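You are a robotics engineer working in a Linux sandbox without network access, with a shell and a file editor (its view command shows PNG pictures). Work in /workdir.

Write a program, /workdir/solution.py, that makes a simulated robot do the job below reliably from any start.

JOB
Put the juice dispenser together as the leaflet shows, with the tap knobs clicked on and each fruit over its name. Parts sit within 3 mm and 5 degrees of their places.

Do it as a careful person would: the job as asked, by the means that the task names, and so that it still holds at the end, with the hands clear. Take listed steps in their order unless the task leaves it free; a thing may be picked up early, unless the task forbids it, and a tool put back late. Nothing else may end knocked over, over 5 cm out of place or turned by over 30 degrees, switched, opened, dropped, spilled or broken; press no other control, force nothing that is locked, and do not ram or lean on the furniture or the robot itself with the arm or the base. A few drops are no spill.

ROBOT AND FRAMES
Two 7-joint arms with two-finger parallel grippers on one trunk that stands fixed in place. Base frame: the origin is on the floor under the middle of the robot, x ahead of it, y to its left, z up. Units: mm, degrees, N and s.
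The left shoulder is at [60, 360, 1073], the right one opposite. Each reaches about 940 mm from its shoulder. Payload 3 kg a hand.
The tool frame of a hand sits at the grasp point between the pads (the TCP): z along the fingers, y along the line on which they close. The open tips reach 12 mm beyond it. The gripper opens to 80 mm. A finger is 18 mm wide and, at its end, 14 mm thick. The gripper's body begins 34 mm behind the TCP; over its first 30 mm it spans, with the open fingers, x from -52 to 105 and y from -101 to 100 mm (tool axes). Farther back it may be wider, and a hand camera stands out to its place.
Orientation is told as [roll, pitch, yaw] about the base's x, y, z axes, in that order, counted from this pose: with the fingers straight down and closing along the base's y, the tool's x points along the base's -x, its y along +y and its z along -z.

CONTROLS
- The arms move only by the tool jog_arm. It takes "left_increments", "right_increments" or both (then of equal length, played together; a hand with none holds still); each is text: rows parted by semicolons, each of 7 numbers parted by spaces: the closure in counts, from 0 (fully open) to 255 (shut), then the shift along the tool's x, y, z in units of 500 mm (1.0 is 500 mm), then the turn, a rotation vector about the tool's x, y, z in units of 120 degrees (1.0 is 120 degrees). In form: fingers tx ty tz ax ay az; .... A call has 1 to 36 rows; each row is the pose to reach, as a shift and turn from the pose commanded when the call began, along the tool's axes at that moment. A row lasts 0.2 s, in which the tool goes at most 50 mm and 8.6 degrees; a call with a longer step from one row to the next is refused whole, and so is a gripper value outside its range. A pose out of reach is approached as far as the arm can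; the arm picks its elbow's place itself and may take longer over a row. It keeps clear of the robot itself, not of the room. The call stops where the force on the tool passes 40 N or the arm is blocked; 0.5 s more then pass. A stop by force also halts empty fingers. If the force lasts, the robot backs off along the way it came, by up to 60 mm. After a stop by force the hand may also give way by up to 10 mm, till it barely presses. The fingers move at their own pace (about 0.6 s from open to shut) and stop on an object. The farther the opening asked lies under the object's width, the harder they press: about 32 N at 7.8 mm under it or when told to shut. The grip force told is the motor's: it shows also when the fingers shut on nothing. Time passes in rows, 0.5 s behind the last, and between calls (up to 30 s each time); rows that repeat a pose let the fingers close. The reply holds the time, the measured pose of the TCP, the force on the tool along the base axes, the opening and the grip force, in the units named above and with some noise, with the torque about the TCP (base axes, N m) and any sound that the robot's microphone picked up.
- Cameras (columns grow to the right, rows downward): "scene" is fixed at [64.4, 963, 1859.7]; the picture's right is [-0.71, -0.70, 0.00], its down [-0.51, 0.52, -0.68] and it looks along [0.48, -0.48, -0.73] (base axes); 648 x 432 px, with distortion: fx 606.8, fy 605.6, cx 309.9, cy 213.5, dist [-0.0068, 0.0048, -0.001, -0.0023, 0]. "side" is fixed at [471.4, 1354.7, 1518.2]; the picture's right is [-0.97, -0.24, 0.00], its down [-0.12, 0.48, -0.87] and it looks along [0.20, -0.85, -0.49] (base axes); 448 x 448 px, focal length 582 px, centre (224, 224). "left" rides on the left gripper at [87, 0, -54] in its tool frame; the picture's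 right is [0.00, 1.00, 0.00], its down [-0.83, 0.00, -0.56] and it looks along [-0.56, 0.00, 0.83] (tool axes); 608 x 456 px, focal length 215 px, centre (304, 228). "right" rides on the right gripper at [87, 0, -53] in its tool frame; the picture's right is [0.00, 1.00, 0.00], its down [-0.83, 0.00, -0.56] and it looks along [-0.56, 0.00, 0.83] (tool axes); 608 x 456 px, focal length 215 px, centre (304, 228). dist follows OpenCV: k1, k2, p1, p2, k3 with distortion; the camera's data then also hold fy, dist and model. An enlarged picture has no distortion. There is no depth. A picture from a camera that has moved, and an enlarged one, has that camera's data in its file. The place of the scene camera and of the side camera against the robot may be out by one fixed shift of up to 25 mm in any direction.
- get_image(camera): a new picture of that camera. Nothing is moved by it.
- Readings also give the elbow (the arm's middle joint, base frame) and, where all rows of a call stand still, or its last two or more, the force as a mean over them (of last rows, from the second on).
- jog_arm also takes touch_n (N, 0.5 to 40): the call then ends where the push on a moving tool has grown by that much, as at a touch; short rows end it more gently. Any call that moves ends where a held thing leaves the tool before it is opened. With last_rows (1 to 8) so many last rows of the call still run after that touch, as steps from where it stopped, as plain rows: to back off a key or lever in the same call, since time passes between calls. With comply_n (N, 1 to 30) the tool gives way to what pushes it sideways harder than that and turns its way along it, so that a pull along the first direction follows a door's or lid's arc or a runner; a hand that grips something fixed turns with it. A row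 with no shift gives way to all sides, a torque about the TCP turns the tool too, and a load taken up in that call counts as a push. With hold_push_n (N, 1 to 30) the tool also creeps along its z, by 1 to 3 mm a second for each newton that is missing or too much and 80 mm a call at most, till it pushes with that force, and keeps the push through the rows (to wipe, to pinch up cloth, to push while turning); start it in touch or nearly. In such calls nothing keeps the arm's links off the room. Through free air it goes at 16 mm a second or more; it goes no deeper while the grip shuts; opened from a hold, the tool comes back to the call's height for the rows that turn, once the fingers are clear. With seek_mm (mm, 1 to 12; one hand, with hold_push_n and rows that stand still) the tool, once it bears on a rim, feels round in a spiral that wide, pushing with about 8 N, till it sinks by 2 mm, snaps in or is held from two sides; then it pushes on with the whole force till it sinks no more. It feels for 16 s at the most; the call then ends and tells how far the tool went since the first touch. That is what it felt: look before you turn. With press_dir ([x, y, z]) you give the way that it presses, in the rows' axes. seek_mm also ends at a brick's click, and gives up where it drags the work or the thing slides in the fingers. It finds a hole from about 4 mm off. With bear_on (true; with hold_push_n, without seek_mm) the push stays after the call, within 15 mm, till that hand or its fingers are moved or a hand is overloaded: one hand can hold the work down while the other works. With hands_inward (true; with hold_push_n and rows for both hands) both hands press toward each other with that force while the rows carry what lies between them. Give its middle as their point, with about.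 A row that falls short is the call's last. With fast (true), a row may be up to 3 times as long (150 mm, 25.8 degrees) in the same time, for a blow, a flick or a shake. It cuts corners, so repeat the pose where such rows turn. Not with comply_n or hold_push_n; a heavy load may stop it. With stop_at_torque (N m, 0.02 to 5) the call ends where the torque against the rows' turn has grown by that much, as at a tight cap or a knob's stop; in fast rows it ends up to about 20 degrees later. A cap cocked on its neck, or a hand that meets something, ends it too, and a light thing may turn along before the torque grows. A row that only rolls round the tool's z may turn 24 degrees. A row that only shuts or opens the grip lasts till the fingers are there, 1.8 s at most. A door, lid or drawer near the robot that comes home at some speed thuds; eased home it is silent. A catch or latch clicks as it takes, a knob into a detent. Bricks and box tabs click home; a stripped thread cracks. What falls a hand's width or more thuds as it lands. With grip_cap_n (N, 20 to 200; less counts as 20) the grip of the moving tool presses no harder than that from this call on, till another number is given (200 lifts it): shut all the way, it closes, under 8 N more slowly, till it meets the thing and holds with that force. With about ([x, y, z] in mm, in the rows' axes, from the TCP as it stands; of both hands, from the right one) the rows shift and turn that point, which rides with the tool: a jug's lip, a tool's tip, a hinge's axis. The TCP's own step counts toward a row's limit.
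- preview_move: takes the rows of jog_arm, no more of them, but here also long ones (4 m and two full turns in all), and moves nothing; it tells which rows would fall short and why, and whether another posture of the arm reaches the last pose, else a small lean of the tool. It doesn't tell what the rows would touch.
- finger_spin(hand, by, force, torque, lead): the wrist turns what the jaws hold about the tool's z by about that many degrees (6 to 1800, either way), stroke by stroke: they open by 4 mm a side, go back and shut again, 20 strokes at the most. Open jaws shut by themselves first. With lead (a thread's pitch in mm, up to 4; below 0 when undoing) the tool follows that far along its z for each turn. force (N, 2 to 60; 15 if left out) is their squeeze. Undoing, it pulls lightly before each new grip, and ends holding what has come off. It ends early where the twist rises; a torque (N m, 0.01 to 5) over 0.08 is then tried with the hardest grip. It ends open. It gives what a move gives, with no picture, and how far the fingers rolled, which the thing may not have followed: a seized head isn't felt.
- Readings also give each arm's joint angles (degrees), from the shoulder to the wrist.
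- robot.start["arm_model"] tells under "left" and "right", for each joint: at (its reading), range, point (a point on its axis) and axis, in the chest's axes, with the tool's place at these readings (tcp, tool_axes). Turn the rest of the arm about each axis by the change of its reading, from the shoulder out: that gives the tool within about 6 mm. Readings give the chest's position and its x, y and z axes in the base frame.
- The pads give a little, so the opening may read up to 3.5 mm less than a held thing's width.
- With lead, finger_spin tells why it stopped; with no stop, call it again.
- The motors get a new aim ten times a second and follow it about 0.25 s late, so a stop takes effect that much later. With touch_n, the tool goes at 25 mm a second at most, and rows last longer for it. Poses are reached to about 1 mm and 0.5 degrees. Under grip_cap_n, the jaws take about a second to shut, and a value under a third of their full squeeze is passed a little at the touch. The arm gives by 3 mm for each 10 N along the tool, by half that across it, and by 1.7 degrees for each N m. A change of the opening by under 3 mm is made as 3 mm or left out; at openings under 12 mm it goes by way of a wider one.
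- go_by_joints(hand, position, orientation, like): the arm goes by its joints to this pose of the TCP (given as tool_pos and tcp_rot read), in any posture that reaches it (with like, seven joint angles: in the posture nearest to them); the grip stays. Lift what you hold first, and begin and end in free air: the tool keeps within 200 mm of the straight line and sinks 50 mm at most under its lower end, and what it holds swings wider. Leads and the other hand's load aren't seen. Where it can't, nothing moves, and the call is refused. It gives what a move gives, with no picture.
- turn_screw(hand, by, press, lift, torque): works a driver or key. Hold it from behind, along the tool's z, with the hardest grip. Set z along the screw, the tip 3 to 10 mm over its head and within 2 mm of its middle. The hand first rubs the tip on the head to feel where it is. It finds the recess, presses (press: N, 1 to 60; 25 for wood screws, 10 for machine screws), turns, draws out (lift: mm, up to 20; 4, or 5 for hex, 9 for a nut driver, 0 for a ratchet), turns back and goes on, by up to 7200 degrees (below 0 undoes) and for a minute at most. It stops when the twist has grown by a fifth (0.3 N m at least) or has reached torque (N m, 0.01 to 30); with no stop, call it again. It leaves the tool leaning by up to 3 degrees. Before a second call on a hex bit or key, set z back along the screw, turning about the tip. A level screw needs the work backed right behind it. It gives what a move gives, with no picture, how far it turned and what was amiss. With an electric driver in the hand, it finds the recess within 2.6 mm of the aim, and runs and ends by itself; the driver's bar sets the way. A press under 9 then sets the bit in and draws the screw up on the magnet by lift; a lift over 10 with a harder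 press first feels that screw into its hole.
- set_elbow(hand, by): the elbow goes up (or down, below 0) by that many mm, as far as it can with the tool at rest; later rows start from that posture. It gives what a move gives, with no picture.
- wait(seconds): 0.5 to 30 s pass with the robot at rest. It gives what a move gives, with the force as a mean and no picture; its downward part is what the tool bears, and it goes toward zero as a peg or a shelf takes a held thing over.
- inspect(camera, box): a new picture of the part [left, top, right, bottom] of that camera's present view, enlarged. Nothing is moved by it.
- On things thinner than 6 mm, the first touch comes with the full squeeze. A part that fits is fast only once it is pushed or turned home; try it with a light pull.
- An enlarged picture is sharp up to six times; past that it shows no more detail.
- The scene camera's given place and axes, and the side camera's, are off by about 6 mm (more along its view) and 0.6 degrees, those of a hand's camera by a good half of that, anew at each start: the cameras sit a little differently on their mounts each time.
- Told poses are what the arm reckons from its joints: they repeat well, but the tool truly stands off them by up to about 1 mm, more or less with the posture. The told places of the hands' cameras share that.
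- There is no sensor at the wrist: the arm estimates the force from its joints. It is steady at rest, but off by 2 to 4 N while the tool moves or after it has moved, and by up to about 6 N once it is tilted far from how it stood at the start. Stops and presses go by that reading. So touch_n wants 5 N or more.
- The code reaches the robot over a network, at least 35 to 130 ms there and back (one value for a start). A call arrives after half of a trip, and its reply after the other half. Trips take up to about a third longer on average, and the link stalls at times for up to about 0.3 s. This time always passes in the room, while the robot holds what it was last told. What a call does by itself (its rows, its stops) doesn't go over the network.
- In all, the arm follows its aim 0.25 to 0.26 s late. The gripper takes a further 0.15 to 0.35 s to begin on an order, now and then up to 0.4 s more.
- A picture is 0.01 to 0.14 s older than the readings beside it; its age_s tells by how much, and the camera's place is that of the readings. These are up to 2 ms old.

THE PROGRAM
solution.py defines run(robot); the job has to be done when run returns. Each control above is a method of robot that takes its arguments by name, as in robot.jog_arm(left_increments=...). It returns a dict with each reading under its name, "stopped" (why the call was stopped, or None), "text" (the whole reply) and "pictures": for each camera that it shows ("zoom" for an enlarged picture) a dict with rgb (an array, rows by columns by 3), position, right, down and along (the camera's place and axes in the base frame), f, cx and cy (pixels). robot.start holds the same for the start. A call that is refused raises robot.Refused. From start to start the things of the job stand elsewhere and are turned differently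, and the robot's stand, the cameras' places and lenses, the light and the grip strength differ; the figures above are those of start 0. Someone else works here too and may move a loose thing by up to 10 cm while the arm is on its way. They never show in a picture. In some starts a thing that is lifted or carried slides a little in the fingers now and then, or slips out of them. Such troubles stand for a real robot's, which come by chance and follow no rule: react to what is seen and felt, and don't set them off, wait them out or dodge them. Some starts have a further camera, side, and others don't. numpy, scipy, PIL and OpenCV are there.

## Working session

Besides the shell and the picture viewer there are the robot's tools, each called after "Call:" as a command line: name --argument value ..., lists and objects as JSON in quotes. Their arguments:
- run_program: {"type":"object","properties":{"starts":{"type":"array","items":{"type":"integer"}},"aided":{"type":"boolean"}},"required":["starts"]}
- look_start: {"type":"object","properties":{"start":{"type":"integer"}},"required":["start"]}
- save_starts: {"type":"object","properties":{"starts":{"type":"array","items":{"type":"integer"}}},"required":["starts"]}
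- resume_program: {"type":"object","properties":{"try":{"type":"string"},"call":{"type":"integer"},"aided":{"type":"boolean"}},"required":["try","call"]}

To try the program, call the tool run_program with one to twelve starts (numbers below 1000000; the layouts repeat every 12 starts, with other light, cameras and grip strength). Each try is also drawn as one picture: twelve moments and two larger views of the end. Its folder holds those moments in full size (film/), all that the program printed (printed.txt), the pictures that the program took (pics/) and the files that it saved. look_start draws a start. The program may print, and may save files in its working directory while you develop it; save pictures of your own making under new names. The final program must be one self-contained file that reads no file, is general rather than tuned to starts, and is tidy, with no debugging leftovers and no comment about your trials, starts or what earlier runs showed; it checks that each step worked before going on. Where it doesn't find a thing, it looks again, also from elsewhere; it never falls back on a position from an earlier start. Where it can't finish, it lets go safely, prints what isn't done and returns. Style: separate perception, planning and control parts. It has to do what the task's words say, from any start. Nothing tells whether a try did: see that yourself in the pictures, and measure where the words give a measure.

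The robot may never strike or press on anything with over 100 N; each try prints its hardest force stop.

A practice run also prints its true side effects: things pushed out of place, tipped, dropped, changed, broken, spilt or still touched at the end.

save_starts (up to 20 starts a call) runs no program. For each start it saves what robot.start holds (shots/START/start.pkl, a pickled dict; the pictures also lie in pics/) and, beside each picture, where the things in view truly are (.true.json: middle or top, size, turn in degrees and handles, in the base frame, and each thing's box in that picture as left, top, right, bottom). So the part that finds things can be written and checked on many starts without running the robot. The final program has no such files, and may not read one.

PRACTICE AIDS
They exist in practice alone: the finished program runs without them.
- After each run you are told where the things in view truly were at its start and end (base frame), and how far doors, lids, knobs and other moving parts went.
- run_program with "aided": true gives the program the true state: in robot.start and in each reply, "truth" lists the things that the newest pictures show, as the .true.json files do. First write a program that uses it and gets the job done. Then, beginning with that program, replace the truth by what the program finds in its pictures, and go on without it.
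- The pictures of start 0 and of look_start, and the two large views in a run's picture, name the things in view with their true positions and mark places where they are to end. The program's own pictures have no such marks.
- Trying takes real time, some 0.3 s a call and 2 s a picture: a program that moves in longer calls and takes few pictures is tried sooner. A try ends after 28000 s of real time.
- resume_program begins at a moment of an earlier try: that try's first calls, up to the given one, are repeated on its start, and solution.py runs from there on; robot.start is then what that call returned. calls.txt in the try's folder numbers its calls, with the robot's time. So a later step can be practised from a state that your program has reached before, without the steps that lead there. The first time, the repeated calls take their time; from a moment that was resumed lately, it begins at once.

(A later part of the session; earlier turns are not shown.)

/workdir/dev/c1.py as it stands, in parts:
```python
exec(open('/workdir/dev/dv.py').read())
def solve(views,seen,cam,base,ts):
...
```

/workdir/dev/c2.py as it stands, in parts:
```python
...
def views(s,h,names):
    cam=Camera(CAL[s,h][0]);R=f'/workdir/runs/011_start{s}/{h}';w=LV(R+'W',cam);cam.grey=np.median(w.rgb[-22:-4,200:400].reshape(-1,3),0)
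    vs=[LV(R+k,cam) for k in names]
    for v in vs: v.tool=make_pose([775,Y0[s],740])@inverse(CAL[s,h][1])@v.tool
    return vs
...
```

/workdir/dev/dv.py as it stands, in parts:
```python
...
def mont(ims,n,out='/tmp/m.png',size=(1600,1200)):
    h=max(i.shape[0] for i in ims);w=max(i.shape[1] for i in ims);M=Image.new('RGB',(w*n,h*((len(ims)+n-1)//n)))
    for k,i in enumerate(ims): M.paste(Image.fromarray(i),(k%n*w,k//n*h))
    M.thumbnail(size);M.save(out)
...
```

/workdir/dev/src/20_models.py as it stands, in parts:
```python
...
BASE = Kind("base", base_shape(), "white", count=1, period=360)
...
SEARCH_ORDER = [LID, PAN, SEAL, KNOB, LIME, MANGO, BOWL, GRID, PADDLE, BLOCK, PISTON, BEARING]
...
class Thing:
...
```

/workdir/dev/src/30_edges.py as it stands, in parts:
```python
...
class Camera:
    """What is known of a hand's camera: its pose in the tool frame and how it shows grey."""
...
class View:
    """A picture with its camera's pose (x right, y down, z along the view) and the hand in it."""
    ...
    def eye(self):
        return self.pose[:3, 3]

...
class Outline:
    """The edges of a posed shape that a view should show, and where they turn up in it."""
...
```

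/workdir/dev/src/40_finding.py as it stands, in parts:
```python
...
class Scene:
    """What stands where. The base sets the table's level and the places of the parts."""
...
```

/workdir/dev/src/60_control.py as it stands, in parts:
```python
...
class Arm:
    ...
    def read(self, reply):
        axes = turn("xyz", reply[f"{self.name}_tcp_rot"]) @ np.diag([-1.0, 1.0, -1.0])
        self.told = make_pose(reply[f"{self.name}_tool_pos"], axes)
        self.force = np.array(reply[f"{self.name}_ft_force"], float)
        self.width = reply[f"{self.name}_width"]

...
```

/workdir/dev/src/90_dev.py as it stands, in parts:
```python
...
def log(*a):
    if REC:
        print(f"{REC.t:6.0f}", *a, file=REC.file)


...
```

Call:
run_program --starts '[0,2,7]' --aided true

```text
start 0: the program ran to its end; ended at 808 s after 445 calls; force stops 2, the hardest at 52 N; side effects: none; picture: runs/012_start0/film.png
truly, at the start (base frame, mm): drip pan middle [611.0, 303.0, 751.0], turned -87.0 degrees; drip grid middle [597.0, 377.0, 754.0], turned -91.0 degrees; bowl seal middle [592.0, 452.0, 746.0], turned -98.0 degrees; paddle bearing middle [697.0, 594.0, 748.0], turned -63.0 degrees; dispenser bowl middle [826.0, 340.0, 802.0], turned -90.0 degrees; stirring paddle middle [705.0, 503.0, 790.0], turned -95.0 degrees; bowl lid middle [843.0, 516.0, 756.0], turned -74.0 degrees; tap piston middle [713.0, 405.0, 769.0], turned -90.0 degrees; mango topper middle [757.0, -205.0, 787.0], turned -90.0 degrees; drip pan middle [625.0, -101.0, 751.0], turned -108.0 degrees; drip grid middle [635.0, -201.0, 754.0], turned -76.0 degrees; bowl seal middle [645.0, -277.0, 746.0], turned -91.0 degrees; paddle bearing middle [640.0, -384.0, 748.0], turned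 -67.0 degrees; dispenser bowl middle [826.0, -140.0, 802.0], turned -90.0 degrees; stirring paddle middle [727.0, -309.0, 790.0], turned -94.0 degrees; bowl lid middle [852.0, -312.0, 756.0], turned -90.0 degrees
truly, at the end (base frame, mm): drip pan middle [663.0, 173.0, 757.0], turned -90.0 degrees; drip grid middle [665.0, 173.0, 773.0], turned -90.0 degrees; bowl seal middle [592.0, 452.0, 746.0], turned -98.0 degrees; paddle bearing middle [697.0, 594.0, 748.0], turned -63.0 degrees; dispenser bowl middle [826.0, 340.0, 802.0], turned -90.0 degrees; stirring paddle middle [705.0, 503.0, 790.0], turned -95.0 degrees; bowl lid middle [843.0, 516.0, 756.0], turned -74.0 degrees; tap piston middle [713.0, 405.0, 769.0], turned -90.0 degrees; mango topper middle [757.0, -205.0, 787.0], turned -90.0 degrees; drip pan middle [660.0, 27.0, 757.0], turned -90.0 degrees; drip grid middle [586.0, 175.0, 771.0], turned -101.0 degrees; bowl seal middle [645.0, -277.0, 746.0], turned -91.0 degrees; paddle bearing middle [640.0, -384.0, 748.0], turned -67.0 degrees; dispenser bowl middle [826.0, -140.0, 802.0], turned -90.0 degrees; stirring paddle middle [727.0, -309.0, 790.0], turned -94.0 degrees; bowl lid middle [852.0, -312.0, 756.0], turned -90.0 degrees
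drip grid: it does not go in
drip grid: the right arm was stopped: stopped in row 3 (right hand): the force on the tool passed its limit at 41 N (the readings are from after the stop); the commanded pose is now the measured one
drip grid: the left arm does not reach there
drip grid: the left arm was stopped: stopped in row 2 (left hand): the force on the tool passed its limit at 52 N (the readings are from after the stop); the commanded pose is now the measured one
drip grid: it is nowhere to be seen
drip grid: it is nowhere to be seen
Stopped: the drip grid would not go into its place.
Not done: drip grid, drip grid, seal, seal, bearing, bearing, bowl, bowl, paddle, paddle, piston, piston, knob, knob, lid, lid, mango, lime

start 2: the program ran to its end; ended at 1220 s after 836 calls; force stops 0; side effects: none; picture: runs/012_start2/film.png
truly, at the start (base frame, mm): drip pan middle [626.0, 209.0, 751.0], turned -59.0 degrees; drip grid middle [606.0, 297.0, 754.0], turned -89.0 degrees; bowl seal middle [592.0, 389.0, 746.0], turned -78.0 degrees; paddle bearing middle [658.0, 463.0, 748.0], turned -78.0 degrees; dispenser bowl middle [826.0, 240.0, 802.0], turned -90.0 degrees; stirring paddle middle [702.0, 396.0, 790.0], turned -93.0 degrees; bowl lid middle [848.0, 424.0, 756.0], turned -101.0 degrees; tap piston middle [713.0, 305.0, 769.0], turned -90.0 degrees; mango topper middle [757.0, -305.0, 787.0], turned -90.0 degrees; drip pan middle [630.0, -202.0, 751.0], turned -92.0 degrees; drip grid middle [629.0, -284.0, 754.0], turned -74.0 degrees; bowl seal middle [638.0, -380.0, 746.0], turned -99.0 degrees; paddle bearing middle [571.0, -360.0, 748.0], turned -121.0 degrees; dispenser bowl middle [826.0, -240.0, 802.0], turned -90.0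 degrees; stirring paddle middle [733.0, -419.0, 790.0], turned -99.0 degrees; bowl lid middle [891.0, -397.0, 756.0], turned -103.0 degrees
truly, at the end (base frame, mm): drip pan middle [660.0, 72.0, 757.0], turned -91.0 degrees; drip grid middle [660.0, 73.0, 764.0], turned -91.0 degrees; bowl seal middle [775.0, 71.0, 876.0], turned -107.0 degrees; paddle bearing middle [775.0, 71.0, 928.0], turned -94.0 degrees; dispenser bowl middle [794.0, 87.0, 932.0], turned 129.0 degrees; stirring paddle middle [776.0, 72.0, 939.0], turned -90.0 degrees; bowl lid middle [848.0, 424.0, 756.0], turned -101.0 degrees; tap piston middle [675.0, 90.0, 787.0], turned -83.0 degrees; mango topper middle [757.0, -305.0, 787.0], turned -90.0 degrees; drip pan middle [660.0, -72.0, 757.0], turned -90.0 degrees; drip grid middle [661.0, -72.0, 764.0], turned -90.0 degrees; bowl seal middle [775.0, -72.0, 876.0], turned -69.0 degrees; dispenser bowl middle [795.0, -87.0, 932.0], turned 51.0 degrees; stirring paddle middle [776.0, -72.0, 939.0], turned -90.0 degrees; bowl lid middle [891.0, -397.0, 756.0], turned -103.0 degrees; tap piston middle [683.0, -73.0, 805.0], turned -75.0 degrees
drip grid: things have been moved
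drip grid: things have been moved
knob: it does not go in
knob: it is no longer where it was
knob: it does not go in
knob: it is nowhere to be seen
knob: it is nowhere to be seen
knob: it is nowhere to be seen
Stopped: the knob would not go into its place.
Not done: knob, knob, lid, lid, mango, lime

start 7: the program ran to its end; ended at 643 s after 356 calls; force stops 0; side effects: none; picture: runs/012_start7/film.png
truly, at the start (base frame, mm): drip pan middle [619.0, 396.0, 751.0], turned -88.0 degrees; drip grid middle [633.0, 470.0, 754.0], turned -89.0 degrees; bowl seal middle [616.0, 547.0, 746.0], turned -107.0 degrees; paddle bearing middle [741.0, 707.0, 748.0], turned -122.0 degrees; dispenser bowl middle [826.0, 440.0, 802.0], turned -90.0 degrees; stirring paddle middle [712.0, 614.0, 790.0], turned -104.0 degrees; bowl lid middle [901.0, 613.0, 756.0], turned -94.0 degrees; tap piston middle [713.0, 505.0, 769.0], turned -90.0 degrees; mango topper middle [757.0, -105.0, 787.0], turned -90.0 degrees; drip pan middle [633.0, -9.0, 751.0], turned -90.0 degrees; drip grid middle [625.0, -81.0, 754.0], turned -88.0 degrees; bowl seal middle [611.0, -183.0, 746.0], turned -88.0 degrees; paddle bearing middle [598.0, -253.0, 748.0], turned -58.0 degrees; dispenser bowl middle [826.0, -40.0, 802.0], turned -90.0 degrees; stirring paddle middle [709.0, -203.0, 790.0], turned -72.0 degrees; bowl lid middle [877.0, -210.0, 756.0], turned -58.0 degrees
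truly, at the end (base frame, mm): drip pan middle [659.0, 273.0, 757.0], turned -90.0 degrees; drip grid middle [658.0, 272.0, 764.0], turned -90.0 degrees; bowl seal middle [616.0, 547.0, 746.0], turned -107.0 degrees; paddle bearing middle [741.0, 707.0, 748.0], turned -122.0 degrees; dispenser bowl middle [826.0, 440.0, 802.0], turned -90.0 degrees; stirring paddle middle [712.0, 614.0, 790.0], turned -104.0 degrees; bowl lid middle [901.0, 613.0, 756.0], turned -94.0 degrees; tap piston middle [713.0, 505.0, 769.0], turned -90.0 degrees; mango topper middle [757.0, -105.0, 787.0], turned -90.0 degrees; drip pan middle [663.0, 127.0, 757.0], turned -90.0 degrees; drip grid middle [662.0, 126.0, 773.0], turned -90.0 degrees; bowl seal middle [611.0, -183.0, 746.0], turned -88.0 degrees; paddle bearing middle [598.0, -253.0, 748.0], turned -58.0 degrees; dispenser bowl middle [826.0, -40.0, 802.0], turned -90.0 degrees; stirring paddle middle [709.0, -203.0, 790.0], turned -72.0 degrees; bowl lid middle [877.0, -210.0, 756.0], turned -58.0 degrees
drip grid: things have been moved
drip grid: things have been moved
drip grid: things have been moved
drip grid: it does not go in
drip grid: it is nowhere to be seen
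drip grid: it is nowhere to be seen
drip grid: it is nowhere to be seen
drip grid: it is nowhere to be seen
Stopped: the drip grid would not go into its place.
Not done: drip grid, seal, seal, bearing, bearing, bowl, bowl, paddle, paddle, piston, piston, knob, knob, lid, lid, mango, lime
```

```bash
cd /workdir; grep -v -e likeness -e '  # ' runs/012_start2/log.txt | cut -c1-170 | awk '/push/{p=$0;next}{if(p)print p;p="";print}' | tr -s ' ' | head -230
```

```text
 29 base 1 [774.66 -0.09 739.77] 0.02 [184.63 168.63 154.46]
 29 base -1 [774.81 0.16 739.96] 0.12 [197.6 175.37 159.16]
 33 survey [ 830. -340. 740.] missing ['lid', 'drip pan', 'seal', 'knob', 'lime', 'bowl', 'drip grid', 'paddle', 'block', 'piston', 'bearing']
 40 survey [ 665. -340. 740.] missing ['lid', 'drip pan', 'seal', 'knob', 'lime', 'bowl', 'drip grid', 'paddle', 'block', 'piston', 'bearing']
 50 survey [829. 340. 740.] missing ['drip pan', 'seal', 'drip grid', 'block', 'bearing']
 56 survey [664. 340. 740.] missing []
 56 ===== drip pan 1
 56 move 1 [612. 201. 762. 211. -10. 0.] [645. 72. 768. 180. -10. -0.] 1.8 56 8.5 0 14 0.6 70.0
 56 preview: left hand would fall short: row 3, 4, 5, 6, 7, 8, 9, 10, 11, 12, 13, 14, 15 (row 3: joint 7 at its end (1 is at the shoulder); short by 12.0 mm and 55
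 56 move 1 [612. 201. 763. 211. -20. 0.] [644. 72. 769. 180. -20. -0.] 2.1 56 8.5 0 14 0.6 70.0
 56 preview: left hand would fall short: row 3, 4, 5, 6, 7, 8, 9, 10, 11, 12, 13, 14, 15 (row 3: joint 7 at its end (1 is at the shoulder); short by 11.0 mm and 50
 56 move 1 [611. 200. 763. 31. 44. 0.] [643. 72. 769. 0. 44. 0.] 3.0 56 8.5 0 14 0.6 70.0
 68 track d[-0.1 0.5 0. ] r[-0. -0. 0.] | truth [ 1.3 -0.3 0.1] tilt 0 yaw -59.0
 75 grip 55.4 [-1. -0.2 0.1 0.2 -0.2 0. ]
 80 support 0.71 0.54 d[-2.1 -0.1 3.5] r[-0.4 11.5 -0.1]
 80 in hand d[ 1. 0.2 -0.6] r[-0.4 1. 0.3] | truth [-0.1 0.3 -0.3] tilt 0 yaw -90.0
 80 base drift d[-0.1 -0.7 0.5] r[-0. -0. -0.1] 0.88
 80 drift d[-0.1 -0.7 0.5] r[-0. -0. -0.1]
 84 above | truth [-0.1 -0.9 -0.9] tilt 1 yaw -90.0
 87 push [642.1 70.8 0.4] [-2. 0. 11.] 55.4
 87 gap 0.4 False
 91 left d[ 0. -0.3 0.8] r[-1. -0.2 -0.1] [0.67 1. ] | truth [ 0.9 -0.9 0.1] tilt 0 yaw -90.0
 91 ===== drip pan -1
 91 move -1 [ 615. -201. 762. -182. -10. 0.] [ 645. -72. 768. -180. -10. 0.] 2.9 56 8.5 0 14 0.6 70.0
 108 track d[0.7 0. 0. ] r[-0. -0. -0.4] | truth [ 0.2 -0.2 0.1] tilt 0 yaw -92.0
 113 grip 55.4 [-0.2 -0.3 0.7 0.2 -0.2 -0. ]
 118 support 0.68 0.66 d[0.5 0.1 0.7] r[-0. -0.1 0.4]
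 118 in hand d[ 0.1 0. -0.7] r[ 0. 0.4 -0.4] | truth [-0.1 0.7 -0.1] tilt 0 yaw -90.0
 118 base drift d[-0.3 -0.3 0.6] r[ 0. -0. -0.1] 0.7
 118 drift d[-0.3 -0.3 0.6] r[ 0. -0. -0.1]
 122 above | truth [-0.3 0.1 -0.9] tilt 0 yaw -90.0
 125 push [645. -72.5 -0. ] [-1. -0. 8.] 55.4
 125 gap -0.0 False
 129 left d[-1.4 -0.1 0.9] r[-0.3 0.7 -0.1] [0.89 0.91] | truth [0.7 0.1 0.1] tilt 0 yaw -90.0
 129 ===== drip grid 1
 129 move 1 [603. 296. 774. 0. 50. 0.] [657. 72. 784. 0. 50. 0.] 1.1 48 20 0 0 0 62.0
 142 track d[ 0.1 0.1 -0. ] r[ 0. -0. 0.3] | truth [1. 0.4 0.1] tilt 0 yaw -89.0
 149 grip 47.3 [-0.2 0.5 0.1 -0.1 -0.2 0.1]
 154 support 0.94 0.94 d[-0.1 0. -0.6] r[-0. -0. -0.1]
 154 in hand d[-0.5 -0. 0.3] r[-0.1 0. 0. ] | truth [ 1.1 -0.5 0.3] tilt 0 yaw -90.0
 154 base drift d[-0.6 -0.5 -0.8] r[-0. -0. -0.2] 0.77
 154 drift d[-0.3 -0.9 -0.8] r[-0. -0. -0.2]
 158 above | truth [ 0.9 -0.9 -0.9] tilt 0 yaw -90.0
 162 push [657.1 71. 0.4] [-1. 2. 10.] 47.3
 162 gap 0.4 False
 166 left d[ 1.1 -1. 1.3] r[-1.9 -3.4 -0.1] [0.75 1. ] | truth [0.9 1.1 0.1] tilt 0 yaw -91.0
 166 ===== drip grid -1
 166 move -1 [ 627. -285. 774. -164. -20. 0.] [ 658. -72. 784. -180. -20. 0.] 1.6 48 20 0 0 0 62.0
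 175 shifted drip grid d[-4. -1.3 -0. ] r[ 0. -0. 0.]
 175 TROUBLE things have been moved
 178 ===== drip grid -1
 178 move -1 [ 623. -286. 774. -164. -20. 0.] [ 658. -72. 784. -180. -20. 0.] 1.6 48 20 0 0 0 62.0
 181 shifted drip grid d[ 4.4 1.4 -0. ] r[-0. 0. 0.1]
 181 TROUBLE things have been moved
 184 ===== drip grid -1
 184 move -1 [ 628. -285. 774. -164. -20. 0.] [ 658. -72. 784. -180. -20. 0.] 1.6 48 20 0 0 0 62.0
 191 track d[ 0.2 0. -0. ] r[ 0. -0. -0.] | truth [0.2 0.2 0.1] tilt 0 yaw -74.0
 198 grip 47.3 [-0.1 -0.7 0.1 -0.2 -0.3 -0.2]
 203 support 0.88 0.88 d[ 0.6 -0. -0.1] r[-0. -0.2 -0. ]
 203 in hand d[-0.5 -0. 0.3] r[ 0.1 -0.2 0. ] | truth [-0.9 -0.3 0.7] tilt 0 yaw -90.0
 203 base drift d[0.2 0.5 1.8] r[ 0. -0. -0.] 0.63
 203 drift d[0.3 0.4 1.8] r[ 0. -0. -0.]
 207 above | truth [-0.3 0.1 2.1] tilt 1 yaw -90.0
 209 ! stopped in row 5 (right hand): the force on the tool changed by as much as was asked; the commanded ["stopped in row 5 (right hand): the force on the tool c
 210 push [658.4 -70.7 16. ] [-1. -1. 10.] 47.3
 210 gap 16.0 False
 213 support 0.87 0.87 d[-0.1 0. 0. ] r[0. 0.1 0. ]
 213 in hand d[ 0. 0. -0.1] r[-0.1 0.1 -0. ] | truth [-1.3 0.4 0.3] tilt 1 yaw -90.0
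 213 base drift d[-0.4 -0.4 0.7] r[-0. -0. -0.1] 0.65
 213 drift d[-0.1 -0.5 0.7] r[-0. -0. -0.1]
 216 above | truth [-1.3 0.1 0.1] tilt 0 yaw -90.0
 218 ! stopped in row 4 (right hand): the force on the tool changed by as much as was asked; the commanded ["stopped in row 4 (right hand): the force on the tool c
 219 push [657.6 -71.9 16.8] [2. 2. 8.] 47.3
 219 gap 16.8 False
 222 support 0.83 0.89 d[-0.2 -0. -0.1] r[ 0. 1. -0.]
 222 in hand d[ 0.2 -0.1 -0.1] r[0.1 0.5 0.1] | truth [-1.2 0.6 -0.1] tilt 1 yaw -90.0
 222 base drift d[-0.4 -0.6 0.9] r[ 0. -0. -0.1] 0.63
 222 drift d[-0.2 -0.5 0.9] r[ 0. -0. -0.1]
 226 above | truth [-0.3 0.1 1.1] tilt 0 yaw -90.0
 229 push [659.4 -72. -1. ] [-3. -1. 12.] 47.3
 229 gap -1.0 False
 234 left d[-0.8 0.2 -0.1] r[0. 0.5 0.1] [0.76 0.9 ] | truth [1.7 0.1 0.1] tilt 0 yaw -90.0
 234 ===== seal 1
 234 move 1 [589. 389. 756. 15. 44. -0.] [773. 73. 886. -15. 44. -0.] 7.5 55.5 1.5 0 0 0 69.5
 247 track d[-0.1 -0.5 0. ] r[ 0. -0. 0.] | truth [1.3 0.2 0.1] tilt 0 yaw -78.0
 252 grip 49.6 [-0.3 0.3 -0.2 -0. -0.1 0. ]
 258 support 0.5 0.49 d[-1.8 0.3 -6.8] r[ 2. 7.6 -0. ]
 258 in hand d[-0.8 -0. 0.4] r[ 0.1 -0.3 0.1] | truth [1.2 0.5 1.1] tilt 0 yaw -108.0
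 258 base drift d[ 0.1 -1.2 0.1] r[ 0. -0. -0.1] 0.83
 258 drift d[ 0.1 -1.2 0.1] r[ 0. -0. -0.1]
 261 above | truth [ 1.4 -2. 1.1] tilt 0 yaw -108.0
 281 push [771.8 72. -1.5] [-1. 4. 21.] 54.4
 281 gap -1.5 False
 286 left d[0.2 0.4 0.8] r[ 0.4 0.5 -0. ] [0.97 0.48] | truth [ 0.4 -1. 0.1] tilt 0 yaw -107.0
 286 ===== seal -1
 286 move -1 [ 636. -379. 756. -45. 44. 0.] [773. -73. 886. 15. 44. -0.] 11.6 55.5 1.5 0 0 0 69.5
 286 preview: right hand would fall short: row 12, 13, 14, 15 (row 12: joint 7 at its end (1 is at the shoulder); short by 3.0 mm and 9.0 degrees; another posture o
 286 move -1 [ 636. -382. 756. -300. 44. 0.] [ 775. -74. 886. -270. 44. -0.] 12.5 55.5 1.5 0 0 0 69.5
 299 track d[-0.6 -0.6 -0. ] r[ 0. -0. 0.] | truth [1.2 0.7 0.1] tilt 0 yaw -99.0
 305 grip 49.3 [-0.5 -0.1 0.4 0.3 -0.1 -0.2]
 312 support 0.46 0.55 d[-0.1 -1.4 -3.7] r[-3.3 0.1 -0. ]
 312 in hand d[-1.3 -0.1 0.4] r[ 0.1 -0.1 0.1] | truth [0.3 1. 1. ] tilt 0 yaw -69.0
 312 base drift d[ 0.3 -1.3 -0.2] r[ 0. -0. -0.1] 0.85
 312 drift d[ 0.3 -1.3 -0.2] r[ 0. -0. -0.1]
 315 above | truth [ 0.2 -0. 0.1] tilt 0 yaw -69.0
 343 push [775.2 -75.3 -0.9] [-3. -0. 21.] 54.4
 343 gap -0.9 False
 348 left d[0.4 0.4 0.7] r[-0.9 -0.3 0. ] [0.91 0.41] | truth [ 0.2 -0. 0.1] tilt 0 yaw -69.0
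 348 ===== bearing 1
 348 move 1 [656. 463. 757. 0. 22. 0.] [774. 72. 937. -15. 22. -0.] 1.7 13.5 2.5 0 0 0 27.5
 362 track d[-0.5 -0.4 0. ] r[ 0. -0. -0.] | truth [ 1.6 -0.1 0.1] tilt 0 yaw -78.0
 369 grip 12.9 [-0.6 0.2 -0.1 -0.2 -0. -0. ]
 376 support 0.9 0.91 d[ 0.5 -0.2 1.1] r[ 0.2 0.6 -0. ]
 376 in hand d[ 0.2 0. -0.4] r[-0. -0.1 -0. ] | truth [ 1.5 0.1 -0.6] tilt 0 yaw -93.0
 376 base drift d[-0.3 -0.9 -0.1] r[ 0. -0. -0.1] 0.87
 376 drift d[-0.3 -0.9 -0.1] r[ 0. -0. -0.1]
 380 above | truth [ 0.4 -0. -0.9] tilt 0 yaw -93.0
 382 ! stopped in row 6 (left hand): the force on the tool changed by as much as was asked; the commanded p ["stopped in row 6 (left hand): the force on the tool ch
 390 push [772.6 72. 0.2] [-2. 4. 28.] 12.9
 390 gap 0.2 False
 395 left d[0.1 0. 0.5] r[-0.2 0.3 -0. ] [0.88 0.95] | truth [ 0.4 -1. 0.1] tilt 0 yaw -94.0
 395 ===== bearing -1
 395 move -1 [ 569. -360. 757. 0. 22. 0.] [774. -72. 937. 15. 22. 0.] 1.2 13.5 2.5 0 0 0 27.5
 395 preview: right hand would fall short: row 10, 11, 12, 13, 14, 15 (row 10: joint 7 at its end (1 is at the shoulder); short by 124.0 mm and 5.0 degrees; another
 395 move -1 [ 569. -360. 757. 0. 30. 0.] [773. -72. 937. 15. 30. 0.] 1.3 13.5 2.5 0 0 0 27.5
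 395 preview: right hand would fall short: row 11, 12, 13, 14, 15 (row 11: joint 5, 6 at its end (1 is at the shoulder); short by 18.0 mm and 1.0 degrees; another p
 395 move -1 [ 570. -360. 756. -0. 12. 0.] [774. -72. 936. 15. 12. 0.] 1.3 13.5 2.5 0 0 0 27.5
 395 preview: right hand would fall short: row 3, 4, 5, 6, 7, 8, 9, 10, 11, 12, 13, 14, 15 (row 3: joint 7 at its end (1 is at the shoulder); short by 3.0 mm and 8.
 395 move -1 [ 569. -360. 757. -15. 22. 0.] [774. -72. 937. 15. 22. 0.] 1.3 13.5 2.5 0 0 0 27.5
 395 preview: right hand would fall short: row 3, 4, 5, 11, 12, 13, 14, 15 (row 3: joint 7 at its end (1 is at the shoulder); short by 5.0 mm and 17.0 degrees; anot
 395 move -1 [ 570. -360. 756. -15. 12. 0.] [774. -72. 936. -0. 12. 0.] 1.3 13.5 2.5 0 0 0 27.5
 395 preview: right hand would fall short: row 3, 4, 5, 6, 7, 8, 9, 10, 11, 12, 13, 14, 15 (row 3: joint 7 at its end (1 is at the shoulder); short by 7.0 mm and 23
 395 move -1 [ 569. -360. 757. -15. 30. -0.] [773. -72. 937. 15. 30. 0.] 1.4 13.5 2.5 0 0 0 27.5
 395 preview: right hand would fall short: row 11, 12, 13, 14, 15 (row 11: joint 5, 6 at its end (1 is at the shoulder); short by 22.0 mm and 2.0 degrees; another p
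 395 move -1 [ 568. -360. 757. 0. 38. 0.] [773. -72. 937. 15. 38. 0.] 1.4 13.5 2.5 0 0 0 27.5
 395 preview: right hand would fall short: row 12, 13, 14, 15 (row 12: joint 5, 6 at its end (1 is at the shoulder); short by 58.0 mm and 3.0 degrees; another postu
 395 move -1 [ 570. -360. 756. -30. 12. 0.] [774. -72. 936. -0. 12. 0.] 1.4 13.5 2.5 0 0 0 27.5
 395 preview: right hand would fall short: row 11, 12, 13, 14, 15 (row 11: joint 7 at its end (1 is at the shoulder); short by 16.0 mm and 45.0 degrees; another pos
 395 move -1 [ 569. -359. 757. -30. 22. -0.] [774. -72. 937. -0. 22. 0.] 1.5 13.5 2.5 0 0 0 27.5
 395 preview: right hand would fall short: row 11, 12, 13, 14, 15 (row 11: joint 7 at its end (1 is at the shoulder); short by 15.0 mm and 41.0 degrees; another pos
 395 move -1 [ 570. -359. 756. -45. 12. 0.] [774. -72. 936. -0. 12. 0.] 1.5 13.5 2.5 0 0 0 27.5
 395 preview: right hand would fall short: row 11, 12, 13, 14, 15 (row 11: joint 7 at its end (1 is at the shoulder); short by 18.0 mm and 50.0 degrees; another pos
 395 move -1 [ 568. -360. 757. 0. 44. 0.] [773. -73. 937. 15. 44. 0.] 1.6 13.5 2.5 0 0 0 27.5
 414 track d[-1.1 0.2 -0. ] r[0. 0. 0.] | truth [ 1.8 -0.3 0.1] tilt 0 yaw -121.0
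 421 grip 12.9 [ 0.3 0. 0.5 -0.2 -0.3 -0. ]
 429 support 0.84 0.86 d[-2.2 -0.5 0.4] r[-2. 7.9 -0. ]
 429 in hand d[ 0.2 -0.1 -0.3] r[ 0. -0.1 0. ] | truth [ 0.3 -0.1 0.2] tilt 0 yaw -106.0
 429 base drift d[-0.4 -0.3 -0.2] r[0. 0. 0.1] 0.72
 429 drift d[-0.4 -0.3 -0.2] r[0. 0. 0.1]
 431 above | truth [ 0.2 -0. 0.1] tilt 0 yaw -106.0
 432 ! stopped in row 5 (right hand): the force on the tool changed by as much as was asked; the commanded ["stopped in row 5 (right hand): the force on the tool c
 440 push [772.7 -72.6 0. ] [-3. -3. 28.] 12.9
 440 gap 0.0 False
 445 left d[-1.2 -0.5 -0.3] r[-0.9 5. -0. ] [0.93 0.93] | truth [ 0.2 -0. 0.1] tilt 0 yaw -107.0
 445 ===== bowl 1
 445 move 1 [797. 215. 856. 115. 12. 0.] [803. 123. 986. -30. 12. 0.] 5.6 3 103 58.3 0 0 17.0
 458 track d[ 0.2 -0.5 -0. ] r[-0. -0. -4.2] | truth [-42.3 15.7 0.1] tilt 0 yaw -90.0
 465 grip 3.1 [ 0.3 0.1 0.3 -0.2 -0.1 0. ]
 474 support 0.48 0.44 d[-1.1 1. -0.4] r[ 0.2 -0.2 -0.8]
 474 in hand d[-0.9 -0.5 0. ] r[-0. -0.2 0.9] | truth [43.2 15.2 -0.1] tilt 1 yaw 129.0
 474 base drift d[0.3 0.1 0.5] r[-0. -0. -0.2] 0.68
 474 drift d[0.3 0.1 0.5] r[-0. -0. -0.2]
 477 above | truth [43.4 16. 0.1] tilt 0 yaw 129.0
 482 push [803.2 123.1 -0.4] [-1. -2. 12.] 3.1
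 482 gap -0.4 False
 486 left d[-0.2 0.2 0.8] r[ 0.3 0.1 -1.4] [0.54 0.87] | truth [43.4 15. 0.1] tilt 0 yaw 129.0
 486 ===== bowl -1
 486 move -1 [ 794. -222. 856. -108. 12. 0.] [ 803. -123. 986. 30. 12. -0.] 4.5 3 103 58.3 0 0 17.0
 499 track d[ 0.1 0.7 -0. ] r[ 0. -0. -3.4] | truth [-42.3 -14.8 0.1] tilt 0 yaw -90.0
 506 grip 3.4 [-0.6 -0.1 0.2 -0.1 -0.2 0.3]
 515 support 0.49 0.5 d[-0.1 -0.5 0.1] r[-0.1 -0.4 1.6]
 515 in hand d[-0.1 0.2 -0.2] r[ 0.2 -0.1 -1.2] | truth [ 42.8 -14.8 -0.2] tilt 0 yaw 52.0
 515 base drift d[ 0.8 -0.3 1.3] r[ 0. -0. 0.] 0.67
 515 drift d[ 0.8 -0.3 1.3] r[ 0. -0. 0.]
 518 above | truth [ 44.2 -15. 1.1] tilt 0 yaw 51.0
 523 push [ 803.9 -123.2 -1.2] [-2. -2. 13.] 3.1
 523 gap -1.2 False
 528 left d[0. 0. 0.5] r[ 0.1 -0.1 1. ] [0.52 0.86] | truth [ 44.2 -15. 0.1] tilt 0 yaw 51.0
 528 ===== paddle 1
 528 move 1 [700. 396. 835. -3. 22. -0.] [774. 72. 984. 0. 22. 0.] 0.1 13.5 81 0 0 0 27.5
 539 track d[-0.2 -0.2 -0. ] r[ 0. -0. -0.3] | truth [1. 0.2 0.1] tilt 0 yaw -93.0
 546 grip 12.9 [ 0.1 0.2 -0.6 -0.3 0.2 0.2]
 554 support 0.78 0.78 d[-0. -0.1 -0.2] r[-0. 0.1 0. ]
 554 in hand d[-0.1 0.1 0.1] r[-0. -0.1 -0. ] | truth [ 1.6 0.1 -0.1] tilt 0 yaw -90.0
 554 base drift d[-0.2 -0.5 0.5] r[ 0. -0. 0.2] 0.76
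 554 drift d[-0.2 -0.5 0.5] r[ 0. -0. 0.2]
 557 above | truth [ 2.4 -1. 1.1] tilt 0 yaw -90.0
 561 push [773.8 71.3 -0.5] [0. 0. 7.] 12.9
 561 gap -0.5 False
 565 left d[-0.3 0.4 0.1] r[ 0.2 -0.2 -0.2] [0.79 1. ] | truth [ 1.4 -0. 0.1] tilt 0 yaw -90.0
 565 ===== paddle -1
 565 move -1 [ 732. -420. 835. -9. 22. 0.] [774. -72. 984. 0. 22. 0.] 0.1 13.5 81 0 0 0 27.5
 576 track d[-1. 1.1 -0. ] r[ 0. 0. -0.] | truth [ 1.4 -0.2 0.1] tilt 0 yaw -99.0
 583 grip 12.9 [-0.3 0.2 -0.5 0.4 -0.5 -0. ]
 591 support 0.74 0.74 d[-0.6 -0. -0.5] r[-0. 0.2 -0.1]
 591 in hand d[-0.6 0. 0.1] r[-0. -0.2 0. ] | truth [ 1.7 -0.2 0.6] tilt 0 yaw -90.0
 591 base drift d[-0.3 0.2 -0. ] r[ 0. -0. -0.1] 0.72
 591 drift d[-0.3 0.2 -0. ] r[ 0. -0. -0.1]
 595 above | truth [ 0.2 -0. 0.1] tilt 0 yaw -90.0
 599 push [773.2 -72.1 -0. ] [-1. -1. 8.] 12.9
 599 gap -0.0 False
 603 left d[ 0.3 0.4 -0.1] r[ 0.1 -0.1 0. ] [0.79 1. ] | truth [ 1.2 -0. 0.1] tilt 0 yaw -90.0
 603 ===== piston 1
 603 move 1 [711. 305. 792. 0. 22. 0.] [679. 72. 930. -15. 22. 0.] 0.0 21.5 35.3 0 0 0 35.5
 615 track d[-0.7 -0.2 0. ] r[ 0. 0. -0.] | truth [1.2 0.5 0.1] tilt 0 yaw -90.0
 622 grip 20.7 [-0.1 0.2 -0.6 0.4 0. -0. ]
 628 support 0.89 0.89 d[ 1.1 -0.2 1.3] r[-0.1 -0.5 0. ]
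 628 in hand d[ 1.1 -0.1 -0.4] r[0.1 0.6 0. ] | truth [ 0.5 0.1 -1.1] tilt 0 yaw -105.0
 628 base drift d[-0.3 -0. 0.3] r[ 0. -0. -0.1] 0.71
 628 drift d[-0.4 0.1 0.3] r[ 0. -0. -0.1]
 632 above | truth [ 0.4 1.1 -0.6] tilt 0 yaw -90.0
 637 push [678.8 72.4 -5.5] [ 0. -0. 0.] 20.7
 637 gap -5.5 False
 640 ! None ['heard: thud']
 641 left d[0.5 1.7 0.1] r[ 1.4 -0.8 -0. ] [0.01 0.53] | truth [ -4.6 18.1 -111.6] tilt 83 yaw -83.0
 641 ===== piston -1
 641 move -1 [ 712. -306. 792. -0. 22. 0.] [679. -72. 930. 15. 22. 0.] 0.4 21.5 35.3 0 0 0 35.5
 654 track d[-1. 0.9 0. ] r[ 0. -0. -0.] 
 660 grip 20.7 [-0.2 -0.6 -0.3 -0.2 0.2 -0. ]
 666 support 0.88 0.88 d[1. 0.2 1. ] r[ 0.1 -1.1 -0. ]
 666 in hand d[ 0.7 0.1 -0.3] r[-0.2 0.7 -0.1] 
 666 base drift d[-0.1 -0.2 0.2] r[ 0. -0. 0.] 0.68
 666 drift d[0.2 0. 0.2] r[ 0. -0. 0.]
 670 above 
 676 push [679. -72.9 -9.2] [ 1. -1. -0.] 20.7
 676 gap -9.2 False
 679 ! None ['heard: thud']
 680 left d[ 0.3 -0.2 -0.1] r[0. 0.2 0. ] [0.05 0.49] 
 680 ===== knob 1
 680 move 1 [707. 203. 766. -15. 30. -0.] [678. 72. 952. -15. 30. 0.] 2.3 27.5 11 0 0 1 41.5
```

View /workdir/runs/012_start2/film.png

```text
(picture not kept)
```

```bash
cd /workdir && cat > lg.sh <<'EOF'
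#!/bin/bash
# lg.sh RUN FROM TO [extra grep -v]
awk -v a=${2:-0} -v b=${3:-99999} '$1>=a&&$1<=b' runs/$1/log.txt | grep -v -E "${4:-likeness|  # |base drift}" | awk '/ push /{p=$0;next}{if(p)print p;p="";print}' | tr -s ' ' | sed -e 's/-0\. /0 /g; s/-0\.\]/0]/g; s/\. / /g; s/\.\]/]/g; s/\[ /[/g; s/ \]/]/g; s/stopped in row .* changed by as much.*/touch/' | cut -c1-190
EOF
chmod +x lg.sh; ./lg.sh 012_start0 0 175 'likeness|base drift'; ./lg.sh 012_start0 220 330 | grep -v -e support -e drift | head -40; ./lg.sh 012_start7 100 260 | grep -v -e support| head -50
```

```text
 4 # 0
 5 # 1
 5 # 2
 5 # 3
 9 # 4
 13 # 5
 20 # 6
 20 # 7
 20 # 8
 24 # 9
 28 # 10
 28 base 1 [774.51 99.01 739.77] -0.05 [186.66 168.24 145.2]
 28 base -1 [774.94 99.72 739.43] -0.0 [172.93 159.02 140.1]
 32 # 11
 32 survey [830 -241 740] missing ['lid', 'drip pan', 'seal', 'knob', 'lime', 'bowl', 'drip grid', 'paddle', 'block', 'piston', 'bearing']
 41 # 12
 41 survey [665 -241 740] missing ['lid', 'drip pan', 'seal', 'knob', 'lime', 'bowl', 'drip grid', 'paddle', 'block', 'piston', 'bearing']
 53 # 13
 53 survey [830 439 740] missing ['drip pan', 'seal', 'knob', 'bowl', 'drip grid', 'block', 'piston', 'bearing']
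 58 # 14
 58 survey [665 439 740] missing ['bowl']
 67 # 15
 67 survey [664 -401 740] missing ['bowl']
 70 # 16
 70 survey [829 -381 740] missing ['bowl']
 75 # 17
 75 survey [645 -121 740] missing ['bowl']
 79 # 18
 79 survey [855 -121 740] missing []
 79 ===== drip pan 1
 79 move 1 [597 275 761 182 -10 0] [645 145 767 180 -10 0] 4.1 2.5 8.5 26.7 14 3 16.5
 92 # 19
 97 # 20
 97 track d[1.6 1 0] r[0 0 -0.1] | truth [-0.8 -0.1 0.4] tilt 0 yaw -87.0
 103 grip 2.3 [-0.3 -0.2 0.3 0 0.1 0.1]
 108 # 21
 108 support 0.76 0.85 d[0.2 -0.3 0.8] r[-0.3 0 -0.1]
 108 in hand d[-0.7 -0.1 -0.4] r[-0.3 -0.5 0.8] | truth [-0.9 0.1 -0.2] tilt 0 yaw -90.0
 108 # 22
 108 drift d[0.5 0.1 1] r[0 0 -0.2]
 112 above | truth [-0.3 -0.4 0.4] tilt 1 yaw -90.0
 115 push [645.4 144.5 -0.9] [-3 1 10] 2.3
 115 gap -0.9 False
 119 # 23
 119 left d[-0.8 -1 1.6] r[-1.3 0.4 0.3] [0.67 1] | truth [0.7 -0.4 0.4] tilt 0 yaw -90.0
 119 ===== drip pan -1
 119 move -1 [610 -97 761 -199 -10 0] [645 27 767 -180 -10 0] 2.1 56 8.5 0 14 0.6 70.0
 119 preview: right hand would fall short: row 14, 15 (row 14: the arm would meet the other arm; short by 15.0 mm and 0.0 degrees; no clear posture reaches the last pose from here; it does w
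 119 move -1 [623 -101 762 -199 -20 0] [658 27 768 -180 -20 0] 2.2 56 8.5 0 0 0 70.0
 119 preview: right hand would fall short: row 14, 15 (row 14: the arm would meet the other arm; short by 15.0 mm and 0.0 degrees; no clear posture reaches the last pose from here; it does w
 119 move -1 [610 -97 762 -199 -20 0] [644 27 768 -180 -20 0] 2.4 56 8.5 0 14 0.6 70.0
 119 preview: right hand would fall short: row 14, 15 (row 14: the arm would meet the other arm; short by 6.0 mm and 0.0 degrees; no clear posture reaches the last pose from here; it does wi
 119 move 1 [610 -97 761 161 -10 0] [645 27 767 180 -10 0] 2.9 56 8.5 0 14 0.6 70.0
 124 # 24
 128 # 25
 128 track d[1.7 -0.2 0] r[0 0 -0.1] | truth [-0.9 0.5 0.4] tilt 0 yaw -108.0
 134 grip 55.4 [-0.4 -0.2 0.3 -0.1 -0.1 -0.1]
 139 # 26
 139 support 0.75 0.69 d[-0.4 0 0.8] r[0 -0.1 0]
 139 in hand d[0.3 0.1 -0.8] r[-0.1 0.1 0] | truth [-0.7 0.4 -0.3] tilt 0 yaw -90.0
 139 # 27
 139 drift d[0.1 -0.5 1.4] r[0 0 -0.1]
 142 above | truth [-1.2 -0.4 1.4] tilt 0 yaw -90.0
 144 ! touch
 149 push [646.3 26.8 -0.8] [-2 3 8] 55.4
 149 gap -0.8 False
 153 # 28
 153 left d[-1 -0.1 1.2] r[-0.2 0.4 0.1] [0.75 1] | truth [0.8 -0.4 0.4] tilt 0 yaw -90.0
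 153 ===== drip grid 1
 153 move 1 [595 377 774 -1 44 0] [657 171 784 0 44 0] 1.1 48 20 0 0 0 62.0
 161 # 29
 163 # 30
 163 track d[0.3 0.2 0] r[0 0 0] | truth [0.1 -0.2 0.4] tilt 0 yaw -91.0
 168 grip 47.1 [0.4 -0.3 0.5 -0.2 0.1 0.3]
 173 # 31
 173 support 0.94 0.94 d[0 0 -0.5] r[0 -0.2 0.1]
 173 in hand d[-0.3 0 0.3] r[0 0.2 -0.1] | truth [0.2 -0.2 0.7] tilt 0 yaw -90.0
 173 # 32
 173 drift d[-0.3 -0.1 0.6] r[0 0 -0.1]
 223 above | truth [0.7 -0.4 0.4] tilt 0 yaw -90.0
 225 ! touch
 231 push [656 169.9 6.9] [-1 0 10] 47.1
 231 gap 6.9 False
 234 TROUBLE it does not go in
 234 HELD | truth [3.8 -0.1 -6.2] tilt 15 yaw -90.0
 239 survey [655 171 740] missing ['drip grid']
 242 survey [645 159 740] missing ['drip grid']
 246 survey [645 39 740] missing ['drip grid']
 251 survey [645 319 740] missing ['drip grid']
 256 survey [855 319 740] missing ['drip grid']
 260 survey [665 439 740] missing ['drip grid']
 267 survey [645 -121 740] missing ['drip grid']
 276 survey [830 439 740] missing ['drip grid']
 285 survey [855 -121 740] missing ['drip grid']
 289 survey [665 -241 740] missing ['drip grid']
 297 survey [665 599 740] missing ['drip grid']
 302 survey [830 579 740] missing ['drip grid']
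 311 survey [830 -241 740] missing ['drip grid']
 315 survey [664 -401 740] missing ['drip grid']
 319 survey [829 -381 740] missing ['drip grid']
 319 ===== drip grid 1
 319 move -1 [632 -202 774 14 44 0] [657 171 784 0 44 0] 3.8 48 20 0 0 0 62.0
 329 track d[0 -0.2 0] r[0 0 0.1] | truth [0.9 0.3 0.4] tilt 0 yaw -76.0
 105 track d[-0.2 0.6 0] r[0 0 0.7] | truth [0.4 0.6 0.2] tilt 0 yaw -90.0
 110 grip 2.6 [0.1 -0.1 -0.1 0 -0.1 0]
 114 in hand d[0.3 0.1 -0.7] r[-0.4 0.6 -0.7] | truth [1.5 0.7 0.3] tilt 0 yaw -90.0
 114 drift d[-0.7 0 0.5] r[0 0 0]
 118 above | truth [0.6 0.6 0.2] tilt 1 yaw -90.0
 120 ! touch
 122 push [643.4 153.5 -0.5] [2 0 9] 2.6
 122 gap -0.5 False
 126 left d[-0.3 -0.4 1.1] r[-1 0.2 -0.4] [0.91 0.82] | truth [0.6 -0.4 0.2] tilt 0 yaw -90.0
 126 ===== drip grid 1
 126 move 1 [621 469 773 181 -10 0] [646 271 783 180 -10 0] 2.0 48 20 0 12 1 62.0
 126 preview: left hand would fall short: row 3, 4, 5, 6, 7, 8, 9, 10, 11, 12, 13, 14, 15 (row 3: joint 5, 6 at its end (1 is at the shoulder); short by 23.0 mm and 63.0 degrees; another pos
 126 move 1 [621 469 774 181 -20 0] [646 271 784 180 -20 0] 2.1 48 20 0 12 1 62.0
 135 shifted drip grid d[-4.3 -0.2 0] r[0 0 0.2]
 135 TROUBLE things have been moved
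 138 ===== drip grid 1
 138 move 1 [617 469 773 181 -10 0] [646 271 783 180 -10 0] 2.0 48 20 0 12 1 62.0
 141 shifted drip grid d[4.5 0.4 0] r[0 0 -0.1]
 141 TROUBLE things have been moved
 144 ===== drip grid 1
 144 move 1 [621 469 773 181 -10 0] [646 271 783 180 -10 0] 2.0 48 20 0 12 1 62.0
 150 track d[0.4 0.1 0] r[0 0 -0.1] | truth [-1.3 0.3 0.2] tilt 0 yaw -89.0
 157 grip 47.3 [0.1 0.2 0.3 0.2 0.3 0]
 162 in hand d[-0.7 -0.1 0.2] r[-0.1 -0.3 -0.1] | truth [-1.7 0.1 0.3] tilt 0 yaw -90.0
 162 drift d[-0.2 1.2 0.4] r[0 0 0]
 165 above | truth [-1 1.6 0.2] tilt 0 yaw -90.0
 168 ! touch
 170 push [646.1 272.1 -0.6] [-2 1 8] 47.3
 170 gap -0.6 False
 174 left d[-0.9 -0.2 -0.1] r[0 0.1 -0.1] [0.97 0.89] | truth [-1 0.6 0.2] tilt 0 yaw -90.0
 174 ===== drip grid -1
 174 move 1 [623 -81 775 2 44 0] [657 127 785 0 44 0] 2.9 48 20 0 0 0 62.0
 182 gone drip grid [624.73 -81.39 753.82]
 182 TROUBLE things have been moved
 187 ===== drip grid -1
 187 move 1 [622 -81 775 2 44 0] [657 127 785 0 44 0] 2.9 48 20 0 0 0 62.0
 195 track d[0.1 0.2 0] r[0 0 0] | truth [1 -0.2 0.2] tilt 0 yaw -88.0
 202 grip 47.1 [0.9 0.3 0.8 0.1 0.1 -0.3]
 207 in hand d[-0.2 0.1 0] r[-0.1 -0.1 -0.2] | truth [1.3 0.7 1.3] tilt 0 yaw -90.0
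 207 drift d[-0.6 -0.9 -0.8] r[0 0 0.1]
 211 above | truth [0.6 -1.4 -0.8] tilt 0 yaw -90.0
 212 ! touch
 214 push [657.9 125.8 18] [-1 0 10] 47.1
 214 gap 18.0 False
 216 in hand d[0 0.1 -0.1] r[-0.2 -0.2 -0.2] | truth [1.4 0.5 0.6] tilt 0 yaw -90.0
 216 drift d[-0.5 0.5 -0.6] r[0 0 0.1]
 219 above | truth [0.6 1.6 0.2] tilt 0 yaw -90.0
 220 ! touch
 221 push [657.8 127.9 18] [-1 -1 10] 47.1
 221 gap 18.0 False
```

```bash
cd /workdir && ls dev/src runs | tail -14 && ./lg.sh 012_start0 173 222 'likeness|base drift|support' | head -50
cat > dev/rv.py <<'EOF'
exec(open('/workdir/dev/dv.py').read())
KN={k.name:k for k in SEARCH_ORDER+[BASE]}
import functools
@functools.lru_cache(maxsize=3)
def recs(run):
    out=[]
    with open(f'/workdir/runs/{run}/views.pkl','rb') as f:
        try:
            while 1: out.append(pickle.load(f))
        except Exception: pass
    return out
def RV(run,i):
    d=recs(run)[i];p=dict(d['picture'],rgb=cv2.imdecode(d['picture']['rgb'],1))
    v=View(p,Camera(d['mount'],d['grey']),d['tool'][:3,3],d['opening']);v.tool=d['tool'];v.meta=p;v.rec=d;v.truth=d['truth']
    if d['things']:
        v.scene=Scene(d['things'][0][1]);v.scene.things=[Thing(KN[n],q,f) for n,q,f in d['things']]
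    v.held=Thing(KN[d['held'][0]],d['held'][1]) if d['held'] else None
    return v
def over(v):
    it=[(t.kind.shape,t.pose) for t in getattr(v,'scene',Scene(np.eye(4))).things]
    if v.held: it.append((v.held.kind.shape,v.tool@v.held.pose))
    im=v.meta['rgb'].copy()
    for sh,pose in it:
        o=Outline(v,sh,pose,[b for b in it if b[1] is not pose])
        for p,f in zip(o.pixels,o.outer): cv2.circle(im,(int(p[0]*8),int(p[1]*8)),6,(255,0,255) if f else (0,255,255),-1,cv2.LINE_AA,3)
    return im
if sys.argv[0].endswith('rv.py'):
    ims=[];raw='raw' in sys.argv
    for a in sys.argv[1:]:
        if a=='raw': continue
        if '_' in a: run=a;continue
        v=RV(run,int(a));im=v.meta['rgb'].copy() if raw else over(v);cv2.putText(im,a,(4,20),0,.7,(255,255,255),2);ims.append(im)
    mont(ims,min(len(ims),2 if len(ims) in(2,4) else 3 if len(ims)<10 else 4),size=(1500,1150))
EOF
python3 dev/rv.py 012_start0 11 13 21 22 31 32
```

```text
009_start1
009_start2
010_start2
011_start0
011_start1
011_start11
011_start3
011_start5
011_start6
011_start7
011_start8
012_start0
012_start2
012_start7
 173 # 31
 173 in hand d[-0.3 0 0.3] r[0 0.2 -0.1] | truth [0.2 -0.2 0.7] tilt 0 yaw -90.0
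 173 # 32
 173 drift d[-0.3 -0.1 0.6] r[0 0 -0.1]
 177 above | truth [-0.3 0.6 1.4] tilt 0 yaw -90.0
 178 ! touch
 180 push [657.6 171.4 16.4] [1 -1 9] 47.1
 180 gap 16.4 False
 182 # 33
 182 in hand d[0 0 0] r[0 -0.1 0] | truth [1 0.4 0.4] tilt 0 yaw -90.0
 182 # 34
 182 drift d[-1 0.2 -0.2] r[0 0 -0.1]
 185 above | truth [-0.3 0.6 0.4] tilt 0 yaw -90.0
 186 ! touch
 191 push [657.5 171 10.9] [4 0 7] 47.3
 191 gap 10.9 False
 194 # 35
 194 in hand d[-3.5 0.1 -3.6] r[-0.1 -10.9 -0.1] | truth [1.2 -0.1 1.6] tilt 10 yaw -90.0
 194 # 36
 194 drift d[-0.2 0.3 -0.3] r[0 0 -0.1]
 198 above | truth [2.7 0.6 1.4] tilt 0 yaw -90.0
 199 ! touch
 200 push [657.7 171.9 17.5] [0 2 12] 47.3
 200 gap 17.5 False
 203 # 37
 203 in hand d[0.1 0 0] r[-0.2 0.1 -0.1] | truth [0 0.1 1.9] tilt 0 yaw -90.0
 203 # 38
 203 drift d[0 0.5 -0.5] r[0 0 -0.2]
 207 above | truth [-1.3 0.6 0.4] tilt 0 yaw -90.0
 208 ! touch
 209 push [654.4 171.4 17.7] [0 -1 10] 47.3
 209 gap 17.7 False
 212 # 39
 212 in hand d[0 0 0] r[0 0 0] | truth [0.9 0 0.9] tilt 0 yaw -90.0
 212 # 40
 212 drift d[0.2 0.7 0] r[0 0 -0.2]
 214 above | truth [1.7 1.6 0.4] tilt 0 yaw -90.0
 216 ! touch
 217 push [655.8 173.3 17.1] [-1 1 10] 47.3
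 217 gap 17.1 False
 219 # 41
 219 in hand d[-0.1 0 -0.1] r[0.1 -0.2 0.1] | truth [0.8 0.3 1.1] tilt 0 yaw -90.0
 219 # 42
 219 drift d[-0.2 0.4 -0.2] r[0 0 -0.2]
```

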